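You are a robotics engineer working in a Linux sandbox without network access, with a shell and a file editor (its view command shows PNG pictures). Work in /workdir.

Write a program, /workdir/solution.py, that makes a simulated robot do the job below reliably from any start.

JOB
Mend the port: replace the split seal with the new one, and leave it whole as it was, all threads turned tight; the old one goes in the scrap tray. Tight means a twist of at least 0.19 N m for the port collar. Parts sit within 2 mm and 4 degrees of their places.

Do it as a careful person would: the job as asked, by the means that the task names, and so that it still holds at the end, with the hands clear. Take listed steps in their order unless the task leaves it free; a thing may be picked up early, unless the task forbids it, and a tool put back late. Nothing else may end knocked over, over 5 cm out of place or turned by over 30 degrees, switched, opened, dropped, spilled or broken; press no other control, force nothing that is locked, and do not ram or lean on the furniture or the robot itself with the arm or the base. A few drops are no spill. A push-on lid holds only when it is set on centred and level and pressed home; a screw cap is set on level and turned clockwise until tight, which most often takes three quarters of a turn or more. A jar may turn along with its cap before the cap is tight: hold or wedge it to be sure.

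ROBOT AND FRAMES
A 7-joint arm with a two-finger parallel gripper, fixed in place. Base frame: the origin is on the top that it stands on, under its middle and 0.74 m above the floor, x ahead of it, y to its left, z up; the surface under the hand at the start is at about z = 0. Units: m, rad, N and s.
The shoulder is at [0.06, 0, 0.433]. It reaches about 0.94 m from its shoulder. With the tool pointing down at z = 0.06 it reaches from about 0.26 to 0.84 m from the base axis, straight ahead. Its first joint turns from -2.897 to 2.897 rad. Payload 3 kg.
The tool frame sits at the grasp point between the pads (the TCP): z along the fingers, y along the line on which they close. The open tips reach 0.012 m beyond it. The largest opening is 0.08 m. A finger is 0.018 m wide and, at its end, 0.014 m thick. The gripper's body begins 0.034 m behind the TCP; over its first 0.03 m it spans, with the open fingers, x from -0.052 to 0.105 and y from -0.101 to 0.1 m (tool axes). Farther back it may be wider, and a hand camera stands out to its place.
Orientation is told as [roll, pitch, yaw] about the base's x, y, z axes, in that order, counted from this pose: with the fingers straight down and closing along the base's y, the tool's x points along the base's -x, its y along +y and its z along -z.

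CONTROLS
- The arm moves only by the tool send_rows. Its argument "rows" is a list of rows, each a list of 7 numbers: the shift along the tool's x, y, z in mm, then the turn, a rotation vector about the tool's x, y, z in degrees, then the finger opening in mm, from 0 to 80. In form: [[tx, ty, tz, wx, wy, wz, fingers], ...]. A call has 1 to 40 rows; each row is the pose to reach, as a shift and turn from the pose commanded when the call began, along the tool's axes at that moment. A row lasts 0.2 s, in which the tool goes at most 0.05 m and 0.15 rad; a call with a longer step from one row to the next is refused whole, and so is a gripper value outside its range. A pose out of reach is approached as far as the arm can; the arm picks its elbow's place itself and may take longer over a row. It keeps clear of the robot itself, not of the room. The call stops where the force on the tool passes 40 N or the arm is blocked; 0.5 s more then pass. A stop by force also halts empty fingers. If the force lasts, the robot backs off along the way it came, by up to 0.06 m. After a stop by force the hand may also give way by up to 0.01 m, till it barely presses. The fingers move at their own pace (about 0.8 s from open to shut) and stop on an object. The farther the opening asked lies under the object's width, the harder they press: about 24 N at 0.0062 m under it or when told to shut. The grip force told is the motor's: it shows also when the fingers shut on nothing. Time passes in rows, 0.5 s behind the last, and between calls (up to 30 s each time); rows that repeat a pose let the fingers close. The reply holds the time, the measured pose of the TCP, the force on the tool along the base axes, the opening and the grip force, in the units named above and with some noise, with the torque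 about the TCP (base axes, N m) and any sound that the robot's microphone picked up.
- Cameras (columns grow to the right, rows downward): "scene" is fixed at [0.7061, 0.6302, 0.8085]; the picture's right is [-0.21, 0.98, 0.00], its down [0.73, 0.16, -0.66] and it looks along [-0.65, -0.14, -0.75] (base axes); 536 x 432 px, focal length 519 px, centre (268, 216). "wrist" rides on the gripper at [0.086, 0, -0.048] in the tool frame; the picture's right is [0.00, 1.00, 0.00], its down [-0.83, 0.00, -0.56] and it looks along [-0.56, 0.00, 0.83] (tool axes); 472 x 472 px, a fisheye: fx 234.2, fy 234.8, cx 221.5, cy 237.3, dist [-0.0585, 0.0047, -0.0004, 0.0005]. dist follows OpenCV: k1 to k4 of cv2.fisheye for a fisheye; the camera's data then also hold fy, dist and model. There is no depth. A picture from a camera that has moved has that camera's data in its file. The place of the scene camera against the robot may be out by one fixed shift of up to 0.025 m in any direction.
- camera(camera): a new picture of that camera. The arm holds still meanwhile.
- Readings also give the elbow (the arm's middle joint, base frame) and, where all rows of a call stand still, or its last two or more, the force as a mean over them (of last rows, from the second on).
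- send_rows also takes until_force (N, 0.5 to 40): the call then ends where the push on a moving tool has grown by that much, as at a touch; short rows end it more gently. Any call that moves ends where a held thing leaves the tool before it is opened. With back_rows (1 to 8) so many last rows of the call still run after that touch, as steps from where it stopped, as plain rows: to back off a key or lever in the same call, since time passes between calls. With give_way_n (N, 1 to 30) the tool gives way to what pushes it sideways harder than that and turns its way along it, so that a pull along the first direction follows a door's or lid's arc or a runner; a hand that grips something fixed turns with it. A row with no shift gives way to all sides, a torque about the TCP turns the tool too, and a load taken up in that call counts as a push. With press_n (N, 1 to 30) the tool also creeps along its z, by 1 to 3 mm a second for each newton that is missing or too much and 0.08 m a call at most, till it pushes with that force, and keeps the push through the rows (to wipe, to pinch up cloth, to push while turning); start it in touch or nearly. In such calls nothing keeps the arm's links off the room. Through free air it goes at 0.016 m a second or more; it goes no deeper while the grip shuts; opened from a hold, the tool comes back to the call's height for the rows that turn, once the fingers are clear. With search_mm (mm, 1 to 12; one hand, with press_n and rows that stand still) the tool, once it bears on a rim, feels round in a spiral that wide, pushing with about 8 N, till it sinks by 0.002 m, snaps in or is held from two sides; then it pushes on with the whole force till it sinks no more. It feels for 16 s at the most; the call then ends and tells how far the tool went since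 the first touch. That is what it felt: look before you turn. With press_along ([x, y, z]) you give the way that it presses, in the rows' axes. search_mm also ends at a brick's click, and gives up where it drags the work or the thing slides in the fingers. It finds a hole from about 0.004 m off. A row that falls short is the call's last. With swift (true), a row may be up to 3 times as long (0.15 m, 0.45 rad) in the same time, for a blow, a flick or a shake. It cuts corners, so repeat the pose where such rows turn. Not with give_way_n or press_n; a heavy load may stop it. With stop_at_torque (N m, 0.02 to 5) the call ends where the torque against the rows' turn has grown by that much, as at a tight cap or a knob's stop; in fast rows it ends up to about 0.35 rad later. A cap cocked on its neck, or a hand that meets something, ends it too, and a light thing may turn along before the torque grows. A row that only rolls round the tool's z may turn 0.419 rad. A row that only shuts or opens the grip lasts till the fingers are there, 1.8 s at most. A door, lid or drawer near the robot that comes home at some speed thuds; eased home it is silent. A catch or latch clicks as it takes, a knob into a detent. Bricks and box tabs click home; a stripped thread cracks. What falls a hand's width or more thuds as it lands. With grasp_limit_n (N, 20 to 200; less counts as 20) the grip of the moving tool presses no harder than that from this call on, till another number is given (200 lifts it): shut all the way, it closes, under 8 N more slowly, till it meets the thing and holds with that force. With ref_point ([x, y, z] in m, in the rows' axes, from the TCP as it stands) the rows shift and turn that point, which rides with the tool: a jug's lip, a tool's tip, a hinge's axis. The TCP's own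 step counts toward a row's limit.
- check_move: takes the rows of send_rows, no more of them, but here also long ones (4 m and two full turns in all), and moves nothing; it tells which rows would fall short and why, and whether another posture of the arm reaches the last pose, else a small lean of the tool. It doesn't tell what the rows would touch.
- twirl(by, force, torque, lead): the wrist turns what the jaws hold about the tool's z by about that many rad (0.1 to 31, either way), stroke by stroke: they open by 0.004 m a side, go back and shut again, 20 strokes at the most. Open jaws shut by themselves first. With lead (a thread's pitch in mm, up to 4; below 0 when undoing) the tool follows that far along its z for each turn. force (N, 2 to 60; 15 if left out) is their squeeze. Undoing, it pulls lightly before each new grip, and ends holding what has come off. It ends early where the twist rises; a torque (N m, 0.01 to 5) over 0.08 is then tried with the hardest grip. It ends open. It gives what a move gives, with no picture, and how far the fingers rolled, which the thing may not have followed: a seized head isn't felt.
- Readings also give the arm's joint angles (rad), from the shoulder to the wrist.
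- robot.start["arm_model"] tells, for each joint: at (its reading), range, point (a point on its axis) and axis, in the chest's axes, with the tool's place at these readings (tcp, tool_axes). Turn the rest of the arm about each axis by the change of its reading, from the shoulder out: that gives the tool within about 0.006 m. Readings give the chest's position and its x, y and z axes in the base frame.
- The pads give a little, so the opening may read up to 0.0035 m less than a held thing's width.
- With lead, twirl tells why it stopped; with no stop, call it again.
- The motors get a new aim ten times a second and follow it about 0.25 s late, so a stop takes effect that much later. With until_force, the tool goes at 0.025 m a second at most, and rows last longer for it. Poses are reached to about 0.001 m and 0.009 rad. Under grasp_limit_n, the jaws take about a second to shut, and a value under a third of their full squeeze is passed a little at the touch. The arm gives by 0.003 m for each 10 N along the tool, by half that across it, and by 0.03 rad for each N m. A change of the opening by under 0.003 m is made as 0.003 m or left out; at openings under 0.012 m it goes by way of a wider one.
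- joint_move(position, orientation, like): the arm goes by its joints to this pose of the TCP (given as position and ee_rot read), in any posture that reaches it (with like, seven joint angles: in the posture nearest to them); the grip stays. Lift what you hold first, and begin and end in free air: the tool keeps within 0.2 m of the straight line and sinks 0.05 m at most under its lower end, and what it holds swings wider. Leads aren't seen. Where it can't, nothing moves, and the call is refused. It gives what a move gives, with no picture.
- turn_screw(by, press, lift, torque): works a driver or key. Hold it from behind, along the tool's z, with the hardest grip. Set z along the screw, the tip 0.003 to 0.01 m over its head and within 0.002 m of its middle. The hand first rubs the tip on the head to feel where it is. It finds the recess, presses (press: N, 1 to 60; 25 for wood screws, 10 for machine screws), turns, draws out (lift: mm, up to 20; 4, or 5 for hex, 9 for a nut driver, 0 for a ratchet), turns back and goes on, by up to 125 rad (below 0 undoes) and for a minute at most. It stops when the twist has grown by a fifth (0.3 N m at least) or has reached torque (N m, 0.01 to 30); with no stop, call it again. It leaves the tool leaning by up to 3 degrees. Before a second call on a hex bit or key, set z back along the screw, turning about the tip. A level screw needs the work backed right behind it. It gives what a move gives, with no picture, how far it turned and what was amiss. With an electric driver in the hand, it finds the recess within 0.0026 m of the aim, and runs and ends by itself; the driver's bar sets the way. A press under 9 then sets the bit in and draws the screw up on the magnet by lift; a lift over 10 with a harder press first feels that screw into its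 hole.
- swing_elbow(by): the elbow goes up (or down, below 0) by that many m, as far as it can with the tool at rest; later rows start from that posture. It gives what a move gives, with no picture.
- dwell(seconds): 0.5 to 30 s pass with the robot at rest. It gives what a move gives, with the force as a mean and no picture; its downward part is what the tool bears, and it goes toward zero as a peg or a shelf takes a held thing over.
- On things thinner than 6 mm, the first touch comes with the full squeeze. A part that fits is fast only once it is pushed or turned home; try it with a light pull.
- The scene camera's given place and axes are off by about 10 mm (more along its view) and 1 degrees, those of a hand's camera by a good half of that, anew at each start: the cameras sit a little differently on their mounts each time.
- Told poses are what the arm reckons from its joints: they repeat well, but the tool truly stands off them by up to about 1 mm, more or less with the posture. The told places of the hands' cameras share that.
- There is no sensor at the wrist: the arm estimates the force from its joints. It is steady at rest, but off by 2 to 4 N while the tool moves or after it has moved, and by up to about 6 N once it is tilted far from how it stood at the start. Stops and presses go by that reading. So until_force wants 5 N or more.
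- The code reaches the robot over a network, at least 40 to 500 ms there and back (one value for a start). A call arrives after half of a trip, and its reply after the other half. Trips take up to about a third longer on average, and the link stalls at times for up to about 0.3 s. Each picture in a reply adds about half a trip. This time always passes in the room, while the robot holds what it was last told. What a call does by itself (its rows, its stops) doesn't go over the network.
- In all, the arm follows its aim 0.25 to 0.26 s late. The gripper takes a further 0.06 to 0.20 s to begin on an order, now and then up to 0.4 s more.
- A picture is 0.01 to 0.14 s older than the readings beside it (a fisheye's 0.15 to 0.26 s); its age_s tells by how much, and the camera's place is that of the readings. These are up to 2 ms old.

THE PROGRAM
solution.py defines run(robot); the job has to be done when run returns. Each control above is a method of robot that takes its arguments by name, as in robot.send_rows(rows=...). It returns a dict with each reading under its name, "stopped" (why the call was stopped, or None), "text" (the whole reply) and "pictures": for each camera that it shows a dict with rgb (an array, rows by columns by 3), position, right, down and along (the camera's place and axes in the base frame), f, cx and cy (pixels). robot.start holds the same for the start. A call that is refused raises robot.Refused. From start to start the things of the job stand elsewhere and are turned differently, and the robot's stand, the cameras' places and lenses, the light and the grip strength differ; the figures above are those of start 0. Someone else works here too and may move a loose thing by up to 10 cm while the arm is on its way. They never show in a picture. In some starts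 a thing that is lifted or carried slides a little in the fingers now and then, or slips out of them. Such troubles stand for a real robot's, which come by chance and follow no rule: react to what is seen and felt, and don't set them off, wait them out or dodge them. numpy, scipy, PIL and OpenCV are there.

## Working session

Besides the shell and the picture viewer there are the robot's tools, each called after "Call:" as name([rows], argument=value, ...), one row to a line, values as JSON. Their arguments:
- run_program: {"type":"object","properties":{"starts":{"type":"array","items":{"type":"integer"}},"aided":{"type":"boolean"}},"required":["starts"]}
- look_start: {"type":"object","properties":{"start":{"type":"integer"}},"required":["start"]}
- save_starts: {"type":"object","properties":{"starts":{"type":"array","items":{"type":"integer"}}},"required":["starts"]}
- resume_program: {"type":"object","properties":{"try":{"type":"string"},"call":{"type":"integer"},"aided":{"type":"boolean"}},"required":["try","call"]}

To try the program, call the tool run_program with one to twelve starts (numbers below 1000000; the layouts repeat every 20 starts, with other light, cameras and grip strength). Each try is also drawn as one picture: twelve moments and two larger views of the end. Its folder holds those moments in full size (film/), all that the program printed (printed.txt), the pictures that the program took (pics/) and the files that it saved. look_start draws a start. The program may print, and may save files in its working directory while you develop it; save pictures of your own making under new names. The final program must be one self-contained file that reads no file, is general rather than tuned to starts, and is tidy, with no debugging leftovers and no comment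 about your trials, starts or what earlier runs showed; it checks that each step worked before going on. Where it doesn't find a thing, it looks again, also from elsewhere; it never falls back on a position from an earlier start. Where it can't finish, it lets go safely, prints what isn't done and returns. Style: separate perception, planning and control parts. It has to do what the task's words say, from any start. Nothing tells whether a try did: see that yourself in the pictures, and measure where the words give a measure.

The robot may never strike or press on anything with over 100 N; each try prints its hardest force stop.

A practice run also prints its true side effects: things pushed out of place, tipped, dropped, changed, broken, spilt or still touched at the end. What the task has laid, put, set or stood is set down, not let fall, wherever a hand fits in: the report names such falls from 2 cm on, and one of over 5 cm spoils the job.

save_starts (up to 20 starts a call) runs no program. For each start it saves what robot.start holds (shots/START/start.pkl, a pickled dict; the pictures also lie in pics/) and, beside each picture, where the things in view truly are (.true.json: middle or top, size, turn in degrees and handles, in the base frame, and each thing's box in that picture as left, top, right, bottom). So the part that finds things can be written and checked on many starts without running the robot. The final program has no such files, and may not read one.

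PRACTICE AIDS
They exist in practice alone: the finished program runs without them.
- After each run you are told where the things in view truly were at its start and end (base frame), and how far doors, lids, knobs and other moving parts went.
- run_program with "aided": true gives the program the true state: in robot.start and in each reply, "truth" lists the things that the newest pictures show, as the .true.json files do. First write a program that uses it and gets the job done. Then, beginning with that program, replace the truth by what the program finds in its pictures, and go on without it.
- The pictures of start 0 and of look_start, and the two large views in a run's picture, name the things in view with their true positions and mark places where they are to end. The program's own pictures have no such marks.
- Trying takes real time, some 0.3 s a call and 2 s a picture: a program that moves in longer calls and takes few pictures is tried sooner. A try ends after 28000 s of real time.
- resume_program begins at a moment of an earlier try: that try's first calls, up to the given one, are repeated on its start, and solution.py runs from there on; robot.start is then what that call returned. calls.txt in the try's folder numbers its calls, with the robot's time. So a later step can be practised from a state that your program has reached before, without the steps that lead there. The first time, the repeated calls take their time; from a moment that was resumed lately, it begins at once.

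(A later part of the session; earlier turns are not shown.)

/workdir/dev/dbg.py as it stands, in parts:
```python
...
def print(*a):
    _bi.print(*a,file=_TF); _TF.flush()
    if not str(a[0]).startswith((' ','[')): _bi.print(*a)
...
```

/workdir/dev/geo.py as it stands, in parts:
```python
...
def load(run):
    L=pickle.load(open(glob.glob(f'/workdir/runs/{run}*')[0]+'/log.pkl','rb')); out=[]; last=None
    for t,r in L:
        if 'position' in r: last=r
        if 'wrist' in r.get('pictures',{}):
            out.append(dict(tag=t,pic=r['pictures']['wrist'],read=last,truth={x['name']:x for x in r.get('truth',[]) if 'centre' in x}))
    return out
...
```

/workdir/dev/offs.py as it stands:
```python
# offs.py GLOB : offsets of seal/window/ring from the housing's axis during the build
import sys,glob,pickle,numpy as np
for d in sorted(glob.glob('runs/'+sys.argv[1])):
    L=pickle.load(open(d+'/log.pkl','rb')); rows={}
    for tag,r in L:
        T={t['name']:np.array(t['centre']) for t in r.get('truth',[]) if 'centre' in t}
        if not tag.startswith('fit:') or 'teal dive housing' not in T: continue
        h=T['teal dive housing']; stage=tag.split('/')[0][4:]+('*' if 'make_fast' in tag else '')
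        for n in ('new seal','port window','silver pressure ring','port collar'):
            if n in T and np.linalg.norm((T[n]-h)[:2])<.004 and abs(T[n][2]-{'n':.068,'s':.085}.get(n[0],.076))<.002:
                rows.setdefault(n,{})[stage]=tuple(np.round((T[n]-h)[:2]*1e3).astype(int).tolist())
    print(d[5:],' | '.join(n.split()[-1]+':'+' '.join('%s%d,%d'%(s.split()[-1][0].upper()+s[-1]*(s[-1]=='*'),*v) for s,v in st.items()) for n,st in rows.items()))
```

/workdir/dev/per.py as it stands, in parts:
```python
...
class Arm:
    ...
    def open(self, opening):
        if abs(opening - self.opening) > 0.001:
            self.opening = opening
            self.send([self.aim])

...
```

Call:
run_program(starts=[70,75,80,71,72,73,74,77,78,81,83,84], aided=true)

```text
start 70: the program ran to its end; ended at 958 s after 669 calls; force stops 0; side effects: none; picture: runs/050_start70/film.png
truly, at the start (base frame, m): new seal middle [0.009, 0.336, 0.012], turned -180.0 degrees; port window middle [0.163, 0.431, 0.076], turned 45.0 degrees; silver pressure ring middle [0.163, 0.431, 0.085], turned 45.0 degrees; port collar middle [0.163, 0.431, 0.076], turned 45.0 degrees; scrap tray top [0.322, 0.555, 0.012], turned 45.0 degrees; housing port leaflet middle [-0.005, 0.662, 0.133], turned 48.0 degrees; teal dive housing middle [0.163, 0.431, 0.039], turned 45.0 degrees; housing repair board middle [0.159, 0.435, 0.008], turned 45.0 degrees
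truly, at the end (base frame, m): port window middle [0.163, 0.432, 0.076], turned -134.0 degrees; silver pressure ring middle [0.163, 0.432, 0.085], turned 58.0 degrees; port collar middle [0.163, 0.431, 0.076], turned -140.0 degrees; split seal middle [0.322, 0.555, 0.016], turned -152.0 degrees; scrap tray top [0.322, 0.555, 0.012], turned 45.0 degrees; teal dive housing middle [0.163, 0.431, 0.039], turned 44.0 degrees; scrap tray middle [0.322, 0.555, 0.019], turned 45.0 degrees; housing repair board middle [0.159, 0.435, 0.008], turned 45.0 degrees; housing port leaflet middle [-0.005, 0.662, 0.133], turned 48.0 degrees
The port is mended.
setbacks 0

start 75: the program ran to its end; ended at 837 s after 631 calls; force stops 0; side effects: none; picture: runs/050_start75/film.png
truly, at the start (base frame, m): new seal middle [0.283, 0.154, 0.012], turned 156.0 degrees; port window middle [0.52, 0.19, 0.076], turned 0.0 degrees; silver pressure ring middle [0.52, 0.19, 0.085], turned 0.0 degrees; port collar middle [0.52, 0.19, 0.076], turned 0.0 degrees; scrap tray top [0.72, 0.165, 0.012], turned 0.0 degrees; housing port leaflet middle [0.502, 0.456, 0.133], turned 4.0 degrees; teal dive housing middle [0.52, 0.19, 0.039], turned 0.0 degrees; housing repair board middle [0.52, 0.195, 0.008], turned 0.0 degrees
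truly, at the end (base frame, m): port window middle [0.521, 0.19, 0.076], turned -163.0 degrees; silver pressure ring middle [0.521, 0.191, 0.085], turned -152.0 degrees; port collar middle [0.52, 0.19, 0.076], turned -89.0 degrees; split seal middle [0.72, 0.166, 0.016], turned -130.0 degrees; scrap tray top [0.72, 0.165, 0.012], turned 0.0 degrees; scrap tray middle [0.72, 0.165, 0.019], turned 0.0 degrees; teal dive housing middle [0.52, 0.19, 0.039], turned -1.0 degrees; housing repair board middle [0.52, 0.195, 0.008], turned 0.0 degrees; housing port leaflet middle [0.502, 0.456, 0.133], turned 4.0 degrees
Trying again: the part slipped out of the fingers.
The port is mended.
setbacks 1

start 80: the program ran to its end; ended at 1167 s after 793 calls; force stops 0; side effects: none; picture: runs/050_start80/film.png
truly, at the start (base frame, m): new seal middle [0.069, 0.367, 0.012], turned -167.0 degrees; port window middle [0.163, 0.573, 0.076], turned 45.0 degrees; silver pressure ring middle [0.163, 0.573, 0.085], turned 45.0 degrees; port collar middle [0.163, 0.573, 0.076], turned 45.0 degrees; split seal middle [0.163, 0.573, 0.068], turned 45.0 degrees; scrap tray top [0.214, 0.469, 0.012], turned 157.0 degrees; scrap tray middle [0.214, 0.469, 0.019], turned 157.0 degrees; teal dive housing middle [0.163, 0.573, 0.039], turned 45.0 degrees; housing repair board middle [0.159, 0.576, 0.008], turned 45.0 degrees
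truly, at the end (base frame, m): new seal middle [0.163, 0.574, 0.068], turned -26.0 degrees; port window middle [0.162, 0.575, 0.076], turned -166.0 degrees; silver pressure ring middle [0.163, 0.575, 0.085], turned -152.0 degrees; port collar middle [0.163, 0.573, 0.076], turned 18.0 degrees; split seal middle [0.215, 0.47, 0.016], turned 50.0 degrees; scrap tray top [0.214, 0.469, 0.012], turned 157.0 degrees; teal dive housing middle [0.163, 0.573, 0.039], turned 44.0 degrees; scrap tray middle [0.214, 0.469, 0.019], turned 157.0 degrees; housing repair board middle [0.159, 0.577, 0.008], turned 45.0 degrees; housing port leaflet middle [0.002, 0.816, 0.133], turned 46.0 degrees
The port is mended.
setbacks 0

start 71: the program ran to its end; ended at 904 s after 599 calls; force stops 0; side effects: none; picture: runs/050_start71/film.png
truly, at the start (base frame, m): new seal middle [0.022, 0.354, 0.012], turned 18.0 degrees; port window middle [0.163, 0.573, 0.076], turned 45.0 degrees; silver pressure ring middle [0.163, 0.573, 0.085], turned 45.0 degrees; port collar middle [0.163, 0.573, 0.076], turned 45.0 degrees; scrap tray top [0.322, 0.697, 0.012], turned 45.0 degrees; teal dive housing middle [0.163, 0.573, 0.039], turned 45.0 degrees; housing repair board middle [0.159, 0.576, 0.008], turned 45.0 degrees; housing port leaflet middle [-0.024, 0.745, 0.133], turned 43.0 degrees
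truly, at the end (base frame, m): port window middle [0.163, 0.574, 0.076], turned 46.0 degrees; silver pressure ring middle [0.163, 0.575, 0.085], turned -104.0 degrees; port collar middle [0.163, 0.573, 0.076], turned -57.0 degrees; split seal middle [0.322, 0.697, 0.016], turned 130.0 degrees; scrap tray top [0.322, 0.697, 0.012], turned 45.0 degrees; scrap tray middle [0.322, 0.697, 0.019], turned 45.0 degrees; teal dive housing middle [0.163, 0.573, 0.039], turned 44.0 degrees; housing repair board middle [0.159, 0.577, 0.008], turned 45.0 degrees; housing port leaflet middle [-0.024, 0.745, 0.133], turned 43.0 degrees
Trying again: the part slipped out of the fingers.
Trying again: the part slipped out of the fingers.
The port is mended.
setbacks 2

start 72: the program ran to its end; ended at 818 s after 577 calls; force stops 0; side effects: none; picture: runs/050_start72/film.png
truly, at the start (base frame, m): new seal middle [0.306, 0.223, 0.012], turned 78.0 degrees; port window middle [0.52, 0.19, 0.076], turned 0.0 degrees; silver pressure ring middle [0.52, 0.19, 0.085], turned 0.0 degrees; port collar middle [0.52, 0.19, 0.076], turned 0.0 degrees; scrap tray top [0.72, 0.165, 0.012], turned 0.0 degrees; housing port leaflet middle [0.576, 0.444, 0.133], turned -2.0 degrees; teal dive housing middle [0.52, 0.19, 0.039], turned 0.0 degrees; housing repair board middle [0.52, 0.195, 0.008], turned 0.0 degrees
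truly, at the end (base frame, m): port window middle [0.52, 0.19, 0.076], turned 176.0 degrees; silver pressure ring middle [0.52, 0.189, 0.085], turned 13.0 degrees; port collar middle [0.52, 0.19, 0.076], turned -98.0 degrees; split seal middle [0.721, 0.164, 0.016], turned 140.0 degrees; scrap tray top [0.72, 0.165, 0.012], turned 0.0 degrees; scrap tray middle [0.72, 0.165, 0.019], turned 0.0 degrees; teal dive housing middle [0.52, 0.19, 0.039], turned -1.0 degrees; housing repair board middle [0.52, 0.195, 0.008], turned 0.0 degrees; housing port leaflet middle [0.576, 0.444, 0.133], turned -2.0 degrees
The port is mended.
setbacks 0

start 73: the program ran to its end; ended at 966 s after 613 calls; force stops 0; side effects: none; picture: runs/050_start73/film.png
truly, at the start (base frame, m): new seal middle [0.328, 0.164, 0.012], turned -7.0 degrees; port window middle [0.42, 0.24, 0.076], turned 0.0 degrees; silver pressure ring middle [0.42, 0.24, 0.085], turned 0.0 degrees; port collar middle [0.42, 0.24, 0.076], turned 0.0 degrees; scrap tray top [0.62, 0.215, 0.012], turned 0.0 degrees; teal dive housing middle [0.42, 0.24, 0.039], turned 0.0 degrees; housing repair board middle [0.42, 0.245, 0.008], turned 0.0 degrees; housing port leaflet middle [0.403, 0.507, 0.133], turned -2.0 degrees; scrap tray middle [0.62, 0.215, 0.019], turned 0.0 degrees
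truly, at the end (base frame, m): port window middle [0.421, 0.24, 0.076], turned -160.0 degrees; silver pressure ring middle [0.421, 0.24, 0.085], turned -142.0 degrees; port collar middle [0.42, 0.24, 0.076], turned -102.0 degrees; split seal middle [0.62, 0.215, 0.016], turned 119.0 degrees; scrap tray top [0.62, 0.215, 0.012], turned 0.0 degrees; teal dive housing middle [0.42, 0.24, 0.039], turned -1.0 degrees; scrap tray middle [0.62, 0.215, 0.019], turned 0.0 degrees; housing repair board middle [0.42, 0.245, 0.008], turned 0.0 degrees; housing port leaflet middle [0.403, 0.507, 0.133], turned -2.0 degrees
The port is mended.
setbacks 0

start 74: the program ran to its end; ended at 815 s after 620 calls; force stops 0; side effects: none; picture: runs/050_start74/film.png
truly, at the start (base frame, m): new seal middle [0.302, 0.179, 0.012], turned 61.0 degrees; port window middle [0.52, 0.29, 0.076], turned 0.0 degrees; silver pressure ring middle [0.52, 0.29, 0.085], turned 0.0 degrees; port collar middle [0.52, 0.29, 0.076], turned 0.0 degrees; scrap tray top [0.72, 0.265, 0.012], turned 0.0 degrees; teal dive housing middle [0.52, 0.29, 0.039], turned 0.0 degrees; housing repair board middle [0.52, 0.295, 0.008], turned 0.0 degrees; scrap tray middle [0.72, 0.265, 0.019], turned 0.0 degrees
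truly, at the end (base frame, m): port window middle [0.52, 0.291, 0.076], turned -179.0 degrees; silver pressure ring middle [0.52, 0.29, 0.085], turned -151.0 degrees; port collar middle [0.52, 0.29, 0.076], turned -100.0 degrees; split seal middle [0.721, 0.264, 0.016], turned 131.0 degrees; scrap tray top [0.721, 0.265, 0.012], turned 0.0 degrees; scrap tray middle [0.721, 0.265, 0.019], turned 0.0 degrees; teal dive housing middle [0.52, 0.29, 0.039], turned -1.0 degrees; housing repair board middle [0.52, 0.295, 0.008], turned 0.0 degrees; housing port leaflet middle [0.586, 0.538, 0.133], turned 0.0 degrees
The port is mended.
setbacks 0

start 77: the program ran to its end; ended at 988 s after 669 calls; force stops 1, the hardest at 40 N; side effects: none; picture: runs/050_start77/film.png
truly, at the start (base frame, m): new seal middle [0.083, 0.39, 0.012], turned 71.0 degrees; port window middle [0.163, 0.573, 0.076], turned 45.0 degrees; silver pressure ring middle [0.163, 0.573, 0.085], turned 45.0 degrees; port collar middle [0.163, 0.573, 0.076], turned 45.0 degrees; scrap tray top [0.322, 0.697, 0.012], turned 45.0 degrees; teal dive housing middle [0.163, 0.573, 0.039], turned 45.0 degrees; housing repair board middle [0.159, 0.576, 0.008], turned 45.0 degrees; scrap tray middle [0.322, 0.697, 0.019], turned 45.0 degrees; housing port leaflet middle [0.001, 0.785, 0.133], turned 47.0 degrees
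truly, at the end (base frame, m): port window middle [0.163, 0.573, 0.076], turned -154.0 degrees; silver pressure ring middle [0.163, 0.573, 0.085], turned -79.0 degrees; port collar middle [0.163, 0.573, 0.076], turned -60.0 degrees; split seal middle [0.321, 0.697, 0.016], turned -144.0 degrees; scrap tray top [0.322, 0.697, 0.012], turned 45.0 degrees; scrap tray middle [0.322, 0.697, 0.019], turned 45.0 degrees; teal dive housing middle [0.163, 0.573, 0.039], turned 44.0 degrees; housing repair board middle [0.159, 0.576, 0.008], turned 45.0 degrees; housing port leaflet middle [0.001, 0.785, 0.133], turned 47.0 degrees
The port is mended.
setbacks 0

start 78: the program ran to its end; ended at 1032 s after 654 calls; force stops 1, the hardest at 40 N; side effects: none; picture: runs/050_start78/film.png
truly, at the start (base frame, m): new seal middle [0.058, 0.349, 0.012], turned -165.0 degrees; port window middle [0.127, 0.467, 0.076], turned 45.0 degrees; silver pressure ring middle [0.127, 0.467, 0.085], turned 45.0 degrees; port collar middle [0.127, 0.467, 0.076], turned 45.0 degrees; scrap tray top [0.286, 0.59, 0.012], turned 45.0 degrees; teal dive housing middle [0.127, 0.467, 0.039], turned 45.0 degrees; housing repair board middle [0.124, 0.47, 0.008], turned 45.0 degrees; scrap tray middle [0.286, 0.59, 0.019], turned 45.0 degrees
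truly, at the end (base frame, m): port window middle [0.127, 0.467, 0.076], turned -151.0 degrees; silver pressure ring middle [0.127, 0.467, 0.085], turned 154.0 degrees; port collar middle [0.127, 0.467, 0.076], turned -61.0 degrees; split seal middle [0.286, 0.59, 0.016], turned -44.0 degrees; scrap tray top [0.286, 0.591, 0.012], turned 45.0 degrees; teal dive housing middle [0.127, 0.467, 0.039], turned 44.0 degrees; scrap tray middle [0.286, 0.591, 0.019], turned 45.0 degrees; housing repair board middle [0.124, 0.47, 0.008], turned 45.0 degrees; housing port leaflet middle [-0.03, 0.676, 0.133], turned 48.0 degrees
Trying again: the part slipped out of the fingers.
Trying again: there was no room to take the split seal.
The port is mended.
setbacks 2

start 81: the program ran to its end; ended at 745 s after 564 calls; force stops 0; side effects: none; picture: runs/050_start81/film.png
truly, at the start (base frame, m): new seal middle [0.365, 0.251, 0.012], turned -165.0 degrees; port window middle [0.52, 0.19, 0.076], turned 0.0 degrees; silver pressure ring middle [0.52, 0.19, 0.085], turned 0.0 degrees; port collar middle [0.52, 0.19, 0.076], turned 0.0 degrees; scrap tray top [0.72, 0.165, 0.012], turned 0.0 degrees
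truly, at the end (base frame, m): port window middle [0.521, 0.19, 0.076], turned -179.0 degrees; silver pressure ring middle [0.521, 0.19, 0.085], turned -166.0 degrees; port collar middle [0.52, 0.19, 0.076], turned -94.0 degrees; split seal middle [0.721, 0.165, 0.016], turned 135.0 degrees; scrap tray top [0.72, 0.165, 0.012], turned 0.0 degrees; scrap tray middle [0.72, 0.165, 0.019], turned 0.0 degrees; teal dive housing middle [0.52, 0.19, 0.039], turned -1.0 degrees; housing repair board middle [0.52, 0.195, 0.008], turned 0.0 degrees; housing port leaflet middle [0.605, 0.473, 0.133], turned 2.0 degrees
The port is mended.
setbacks 0

start 83: the program ran to its end; ended at 975 s after 630 calls; force stops 0; side effects: none; picture: runs/050_start83/film.png
truly, at the start (base frame, m): new seal middle [0.291, 0.237, 0.012], turned 168.0 degrees; port window middle [0.52, 0.19, 0.076], turned 0.0 degrees; silver pressure ring middle [0.52, 0.19, 0.085], turned 0.0 degrees; port collar middle [0.52, 0.19, 0.076], turned 0.0 degrees; scrap tray top [0.72, 0.165, 0.012], turned 0.0 degrees; teal dive housing middle [0.52, 0.19, 0.039], turned 0.0 degrees; housing repair board middle [0.52, 0.195, 0.008], turned 0.0 degrees
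truly, at the end (base frame, m): port window middle [0.52, 0.189, 0.076], turned -24.0 degrees; silver pressure ring middle [0.521, 0.189, 0.085], turned -151.0 degrees; port collar middle [0.52, 0.19, 0.076], turned -92.0 degrees; split seal middle [0.72, 0.164, 0.016], turned 130.0 degrees; scrap tray top [0.72, 0.165, 0.012], turned 0.0 degrees; scrap tray middle [0.72, 0.165, 0.019], turned 0.0 degrees; teal dive housing middle [0.52, 0.19, 0.039], turned -1.0 degrees; housing repair board middle [0.52, 0.195, 0.008], turned 0.0 degrees; housing port leaflet middle [0.458, 0.461, 0.133], turned -2.0 degrees
The port is mended.
setbacks 0

start 84: the program ran to its end; ended at 823 s after 570 calls; force stops 0; side effects: none; picture: runs/050_start84/film.png
truly, at the start (base frame, m): new seal middle [0.397, 0.166, 0.012], turned 123.0 degrees; port window middle [0.52, 0.19, 0.076], turned 0.0 degrees; silver pressure ring middle [0.52, 0.19, 0.085], turned 0.0 degrees; port collar middle [0.52, 0.19, 0.076], turned 0.0 degrees; scrap tray top [0.72, 0.165, 0.012], turned 0.0 degrees; housing port leaflet middle [0.523, 0.451, 0.133], turned -1.0 degrees; teal dive housing middle [0.52, 0.19, 0.039], turned 0.0 degrees; housing repair board middle [0.52, 0.195, 0.008], turned 0.0 degrees
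truly, at the end (base frame, m): port window middle [0.52, 0.189, 0.076], turned -121.0 degrees; silver pressure ring middle [0.519, 0.189, 0.085], turned -75.0 degrees; port collar middle [0.52, 0.19, 0.076], turned -44.0 degrees; split seal middle [0.719, 0.164, 0.016], turned -1.0 degrees; scrap tray top [0.72, 0.165, 0.012], turned 0.0 degrees; scrap tray middle [0.72, 0.165, 0.019], turned 0.0 degrees; teal dive housing middle [0.52, 0.19, 0.039], turned -1.0 degrees; housing repair board middle [0.52, 0.195, 0.008], turned 0.0 degrees; housing port leaflet middle [0.523, 0.451, 0.133], turned -1.0 degrees
The port is mended.
setbacks 0
```

```bash
cd /workdir; python3 dev/offs.py '050_*'; grep -h -B2 -A2 "passed its limit" runs/050_start7[78]/trace.txt | cut -c1-200; grep -h "housing \[" runs/050*/trace.txt | grep -v None; python3 - <<'E'
import pickle
L=pickle.load(open('runs/050_start80/log.pkl','rb'))
for t in [r for _,r in L if r.get('truth')][-1]['truth']: print(t)
E
```

```text
050_start70 seal:S*0,0 W0,0 W*0,0 R0,0 R*0,1 C0,1 C*0,1 | window:W0,0 W*0,0 R0,0 R*0,0 C1,1 C*0,1 | ring:R0,0 R*0,1 C0,0 C*0,1 | collar:C*0,0
050_start71 seal:S*0,0 W0,0 W*0,0 R0,0 R*1,0 C0,0 C*0,1 | window:W0,1 W*0,1 R0,1 R*1,0 C0,0 C*0,1 | ring:R0,1 R*1,1 C0,1 C*0,2 | collar:C*0,0
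050_start72 seal:S*0,0 W0,0 W*0,0 R0,0 R*0,-1 C0,0 C*1,0 | window:W1,0 W*1,0 R1,0 R*0,-1 C0,0 C*0,0 | ring:R2,0 R*1,0 C0,0 C*0,-1 | collar:C*0,0
050_start73 seal:S*1,0 W1,0 W*1,0 R1,0 R*1,1 C0,0 C*1,0 | window:W0,0 W*0,0 R0,0 R*0,1 C1,0 C*1,0 | ring:R0,1 R*1,1 C1,-1 C*1,0 | collar:C*0,0
050_start74 seal:S*1,0 W0,0 W*0,0 R0,0 R*0,1 C0,0 C*0,0 | window:W0,0 W*0,0 R0,0 R*0,0 C-1,0 C*0,1 | ring:R0,0 R*0,1 C-1,0 C*0,0 | collar:C*0,0
050_start75 seal:S*1,1 W1,1 W*1,0 R1,0 R*0,0 C0,0 C*0,0 | window:W1,1 W*1,0 R1,0 R*0,1 C0,0 C*1,0 | ring:R1,1 R*0,1 C0,0 C*1,1 | collar:C*0,0
050_start77 seal:S*0,1 W0,1 W*0,1 R0,1 R*0,0 C0,0 C*0,0 | window:W0,0 W*0,0 R1,0 R*0,0 C0,1 C*0,0 | ring:R1,1 R*0,0 C0,0 C*0,0 | collar:C*0,0
050_start78 seal:S*0,1 W0,1 W*0,1 R0,1 R*0,0 C-1,0 C*0,0 | window:W-1,1 W*-1,1 R-1,1 R*0,0 C0,0 C*0,0 | ring:R-1,2 R*1,1 C-1,0 C*0,0 | collar:C*0,0
050_start80 seal:S*0,1 S1,0 W0,1 W*0,1 R0,1 R*-1,1 C0,0 C*0,1 | window:W-1,1 W*-1,1 R-1,1 R*-1,1 C0,0 C*-1,2 | ring:R0,2 R*-1,1 C0,0 C*0,2 | collar:C*0,0
050_start81 seal:S*1,0 W1,0 W*1,0 R1,0 R*1,0 C0,0 C*1,0 | window:W2,0 W*2,0 R2,0 R*1,0 C0,-1 C*1,0 | ring:R2,0 R*1,0 C0,-1 C*1,0 | collar:C*0,0
050_start83 seal:S*0,0 W0,0 W*0,1 R0,1 R*0,0 C0,0 C*0,0 | window:W0,0 W*0,0 R0,1 R*0,0 C0,0 C*0,-1 | ring:R0,0 R*1,0 C1,0 C*1,-1 | collar:C*0,0
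050_start84 seal:S*1,0 W1,0 W*1,0 R1,0 R*0,0 C0,0 C*0,0 | window:W1,0 W*1,0 R1,0 R*0,0 C0,0 C*0,-1 | ring:R0,0 R*1,0 C0,0 C*-1,-1 | collar:C*0,0
      [c509 p78] feel  -> 0.0000 
    [c523 p78] line_up  -> None 
      ! 534 stopped in row 10: the force on the tool passed its limit at 40 N (the readings are from after the stop); the commanded pose is now the measured one [] [162.9 572.5 101.3]
      [c534 p78] feel  -> 0.0060 
    [c536 p78] feel_top pressure ring -> -0.0003 | T [164. 573.  85.] t0
--
    [c220 p31] plan_grasp split seal -> [126.4 483.2  79.3] y-0.00 l0 o16 | T [127. 467.  68.] t0
    [c225 p31] feel  -> 0.0000 
      ! 226 stopped in row 1: the force on the tool passed its limit at 40 N (the readings are from after the stop); the commanded pose is now the measured one [] [126.9 483.9  81.4]
      [c231 p33] came_along  -> False 
    [c231 p33] lifts_off  -> True 
   housing [163.1 573.8  52. ] 92x66 port [162.7 573.4   0. ]
   housing [162.8 573.1  52. ] 92x67 port [163.6 573.1   0. ]
   housing [127.6 466.6  52. ] 92x67 port [126.8 466.6   0. ]
   housing [519.3 189.5  52. ] 90x66 port [519.3 188.7   0. ]
{'name': 'new seal', 'centre': [0.163, 0.574, 0.068], 'size': [0.04, 0.04, 0.008], 'yaw': -26.0, 'tilt': 0, 'foot_top_z': [0.064, 0.072]}
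{'name': 'port window', 'centre': [0.162, 0.575, 0.076], 'size': [0.04, 0.04, 0.014], 'yaw': -166.0, 'tilt': 0, 'foot_top_z': [0.069, 0.083]}
{'name': 'silver pressure ring', 'centre': [0.163, 0.575, 0.085], 'size': [0.04, 0.04, 0.008], 'yaw': -152.0, 'tilt': 0, 'foot_top_z': [0.081, 0.089]}
{'name': 'port collar', 'centre': [0.163, 0.573, 0.076], 'size': [0.051, 0.051, 0.035], 'yaw': 18.0, 'tilt': 0, 'foot_top_z': [0.058, 0.093]}
{'name': 'split seal', 'centre': [0.215, 0.47, 0.016], 'size': [0.04, 0.04, 0.008], 'yaw': 50.0, 'tilt': 0, 'foot_top_z': [0.012, 0.02]}
{'name': 'scrap tray', 'top': [0.214, 0.469, 0.012], 'size': [0.084, 0.084], 'yaw': 157.0}
{'name': 'teal dive housing', 'centre': [0.163, 0.573, 0.039], 'size': [0.096, 0.07, 0.061], 'yaw': 44.0, 'tilt': 0, 'foot_top_z': [0.008, 0.069]}
{'name': 'scrap tray', 'centre': [0.214, 0.469, 0.019], 'size': [0.09, 0.09, 0.022], 'yaw': 157.0, 'tilt': 0, 'foot_top_z': [0.008, 0.03]}
{'name': 'housing repair board', 'centre': [0.159, 0.577, 0.008], 'size': [0.57, 0.25, 0.015], 'yaw': 45.0, 'tilt': 0, 'foot_top_z': [0.0, 0.015]}
{'name': 'housing port leaflet', 'centre': [0.002, 0.816, 0.133], 'size': [0.42, 0.193, 0.265], 'yaw': 46.0, 'tilt': 0, 'foot_top_z': [0.0, 0.265]}
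```

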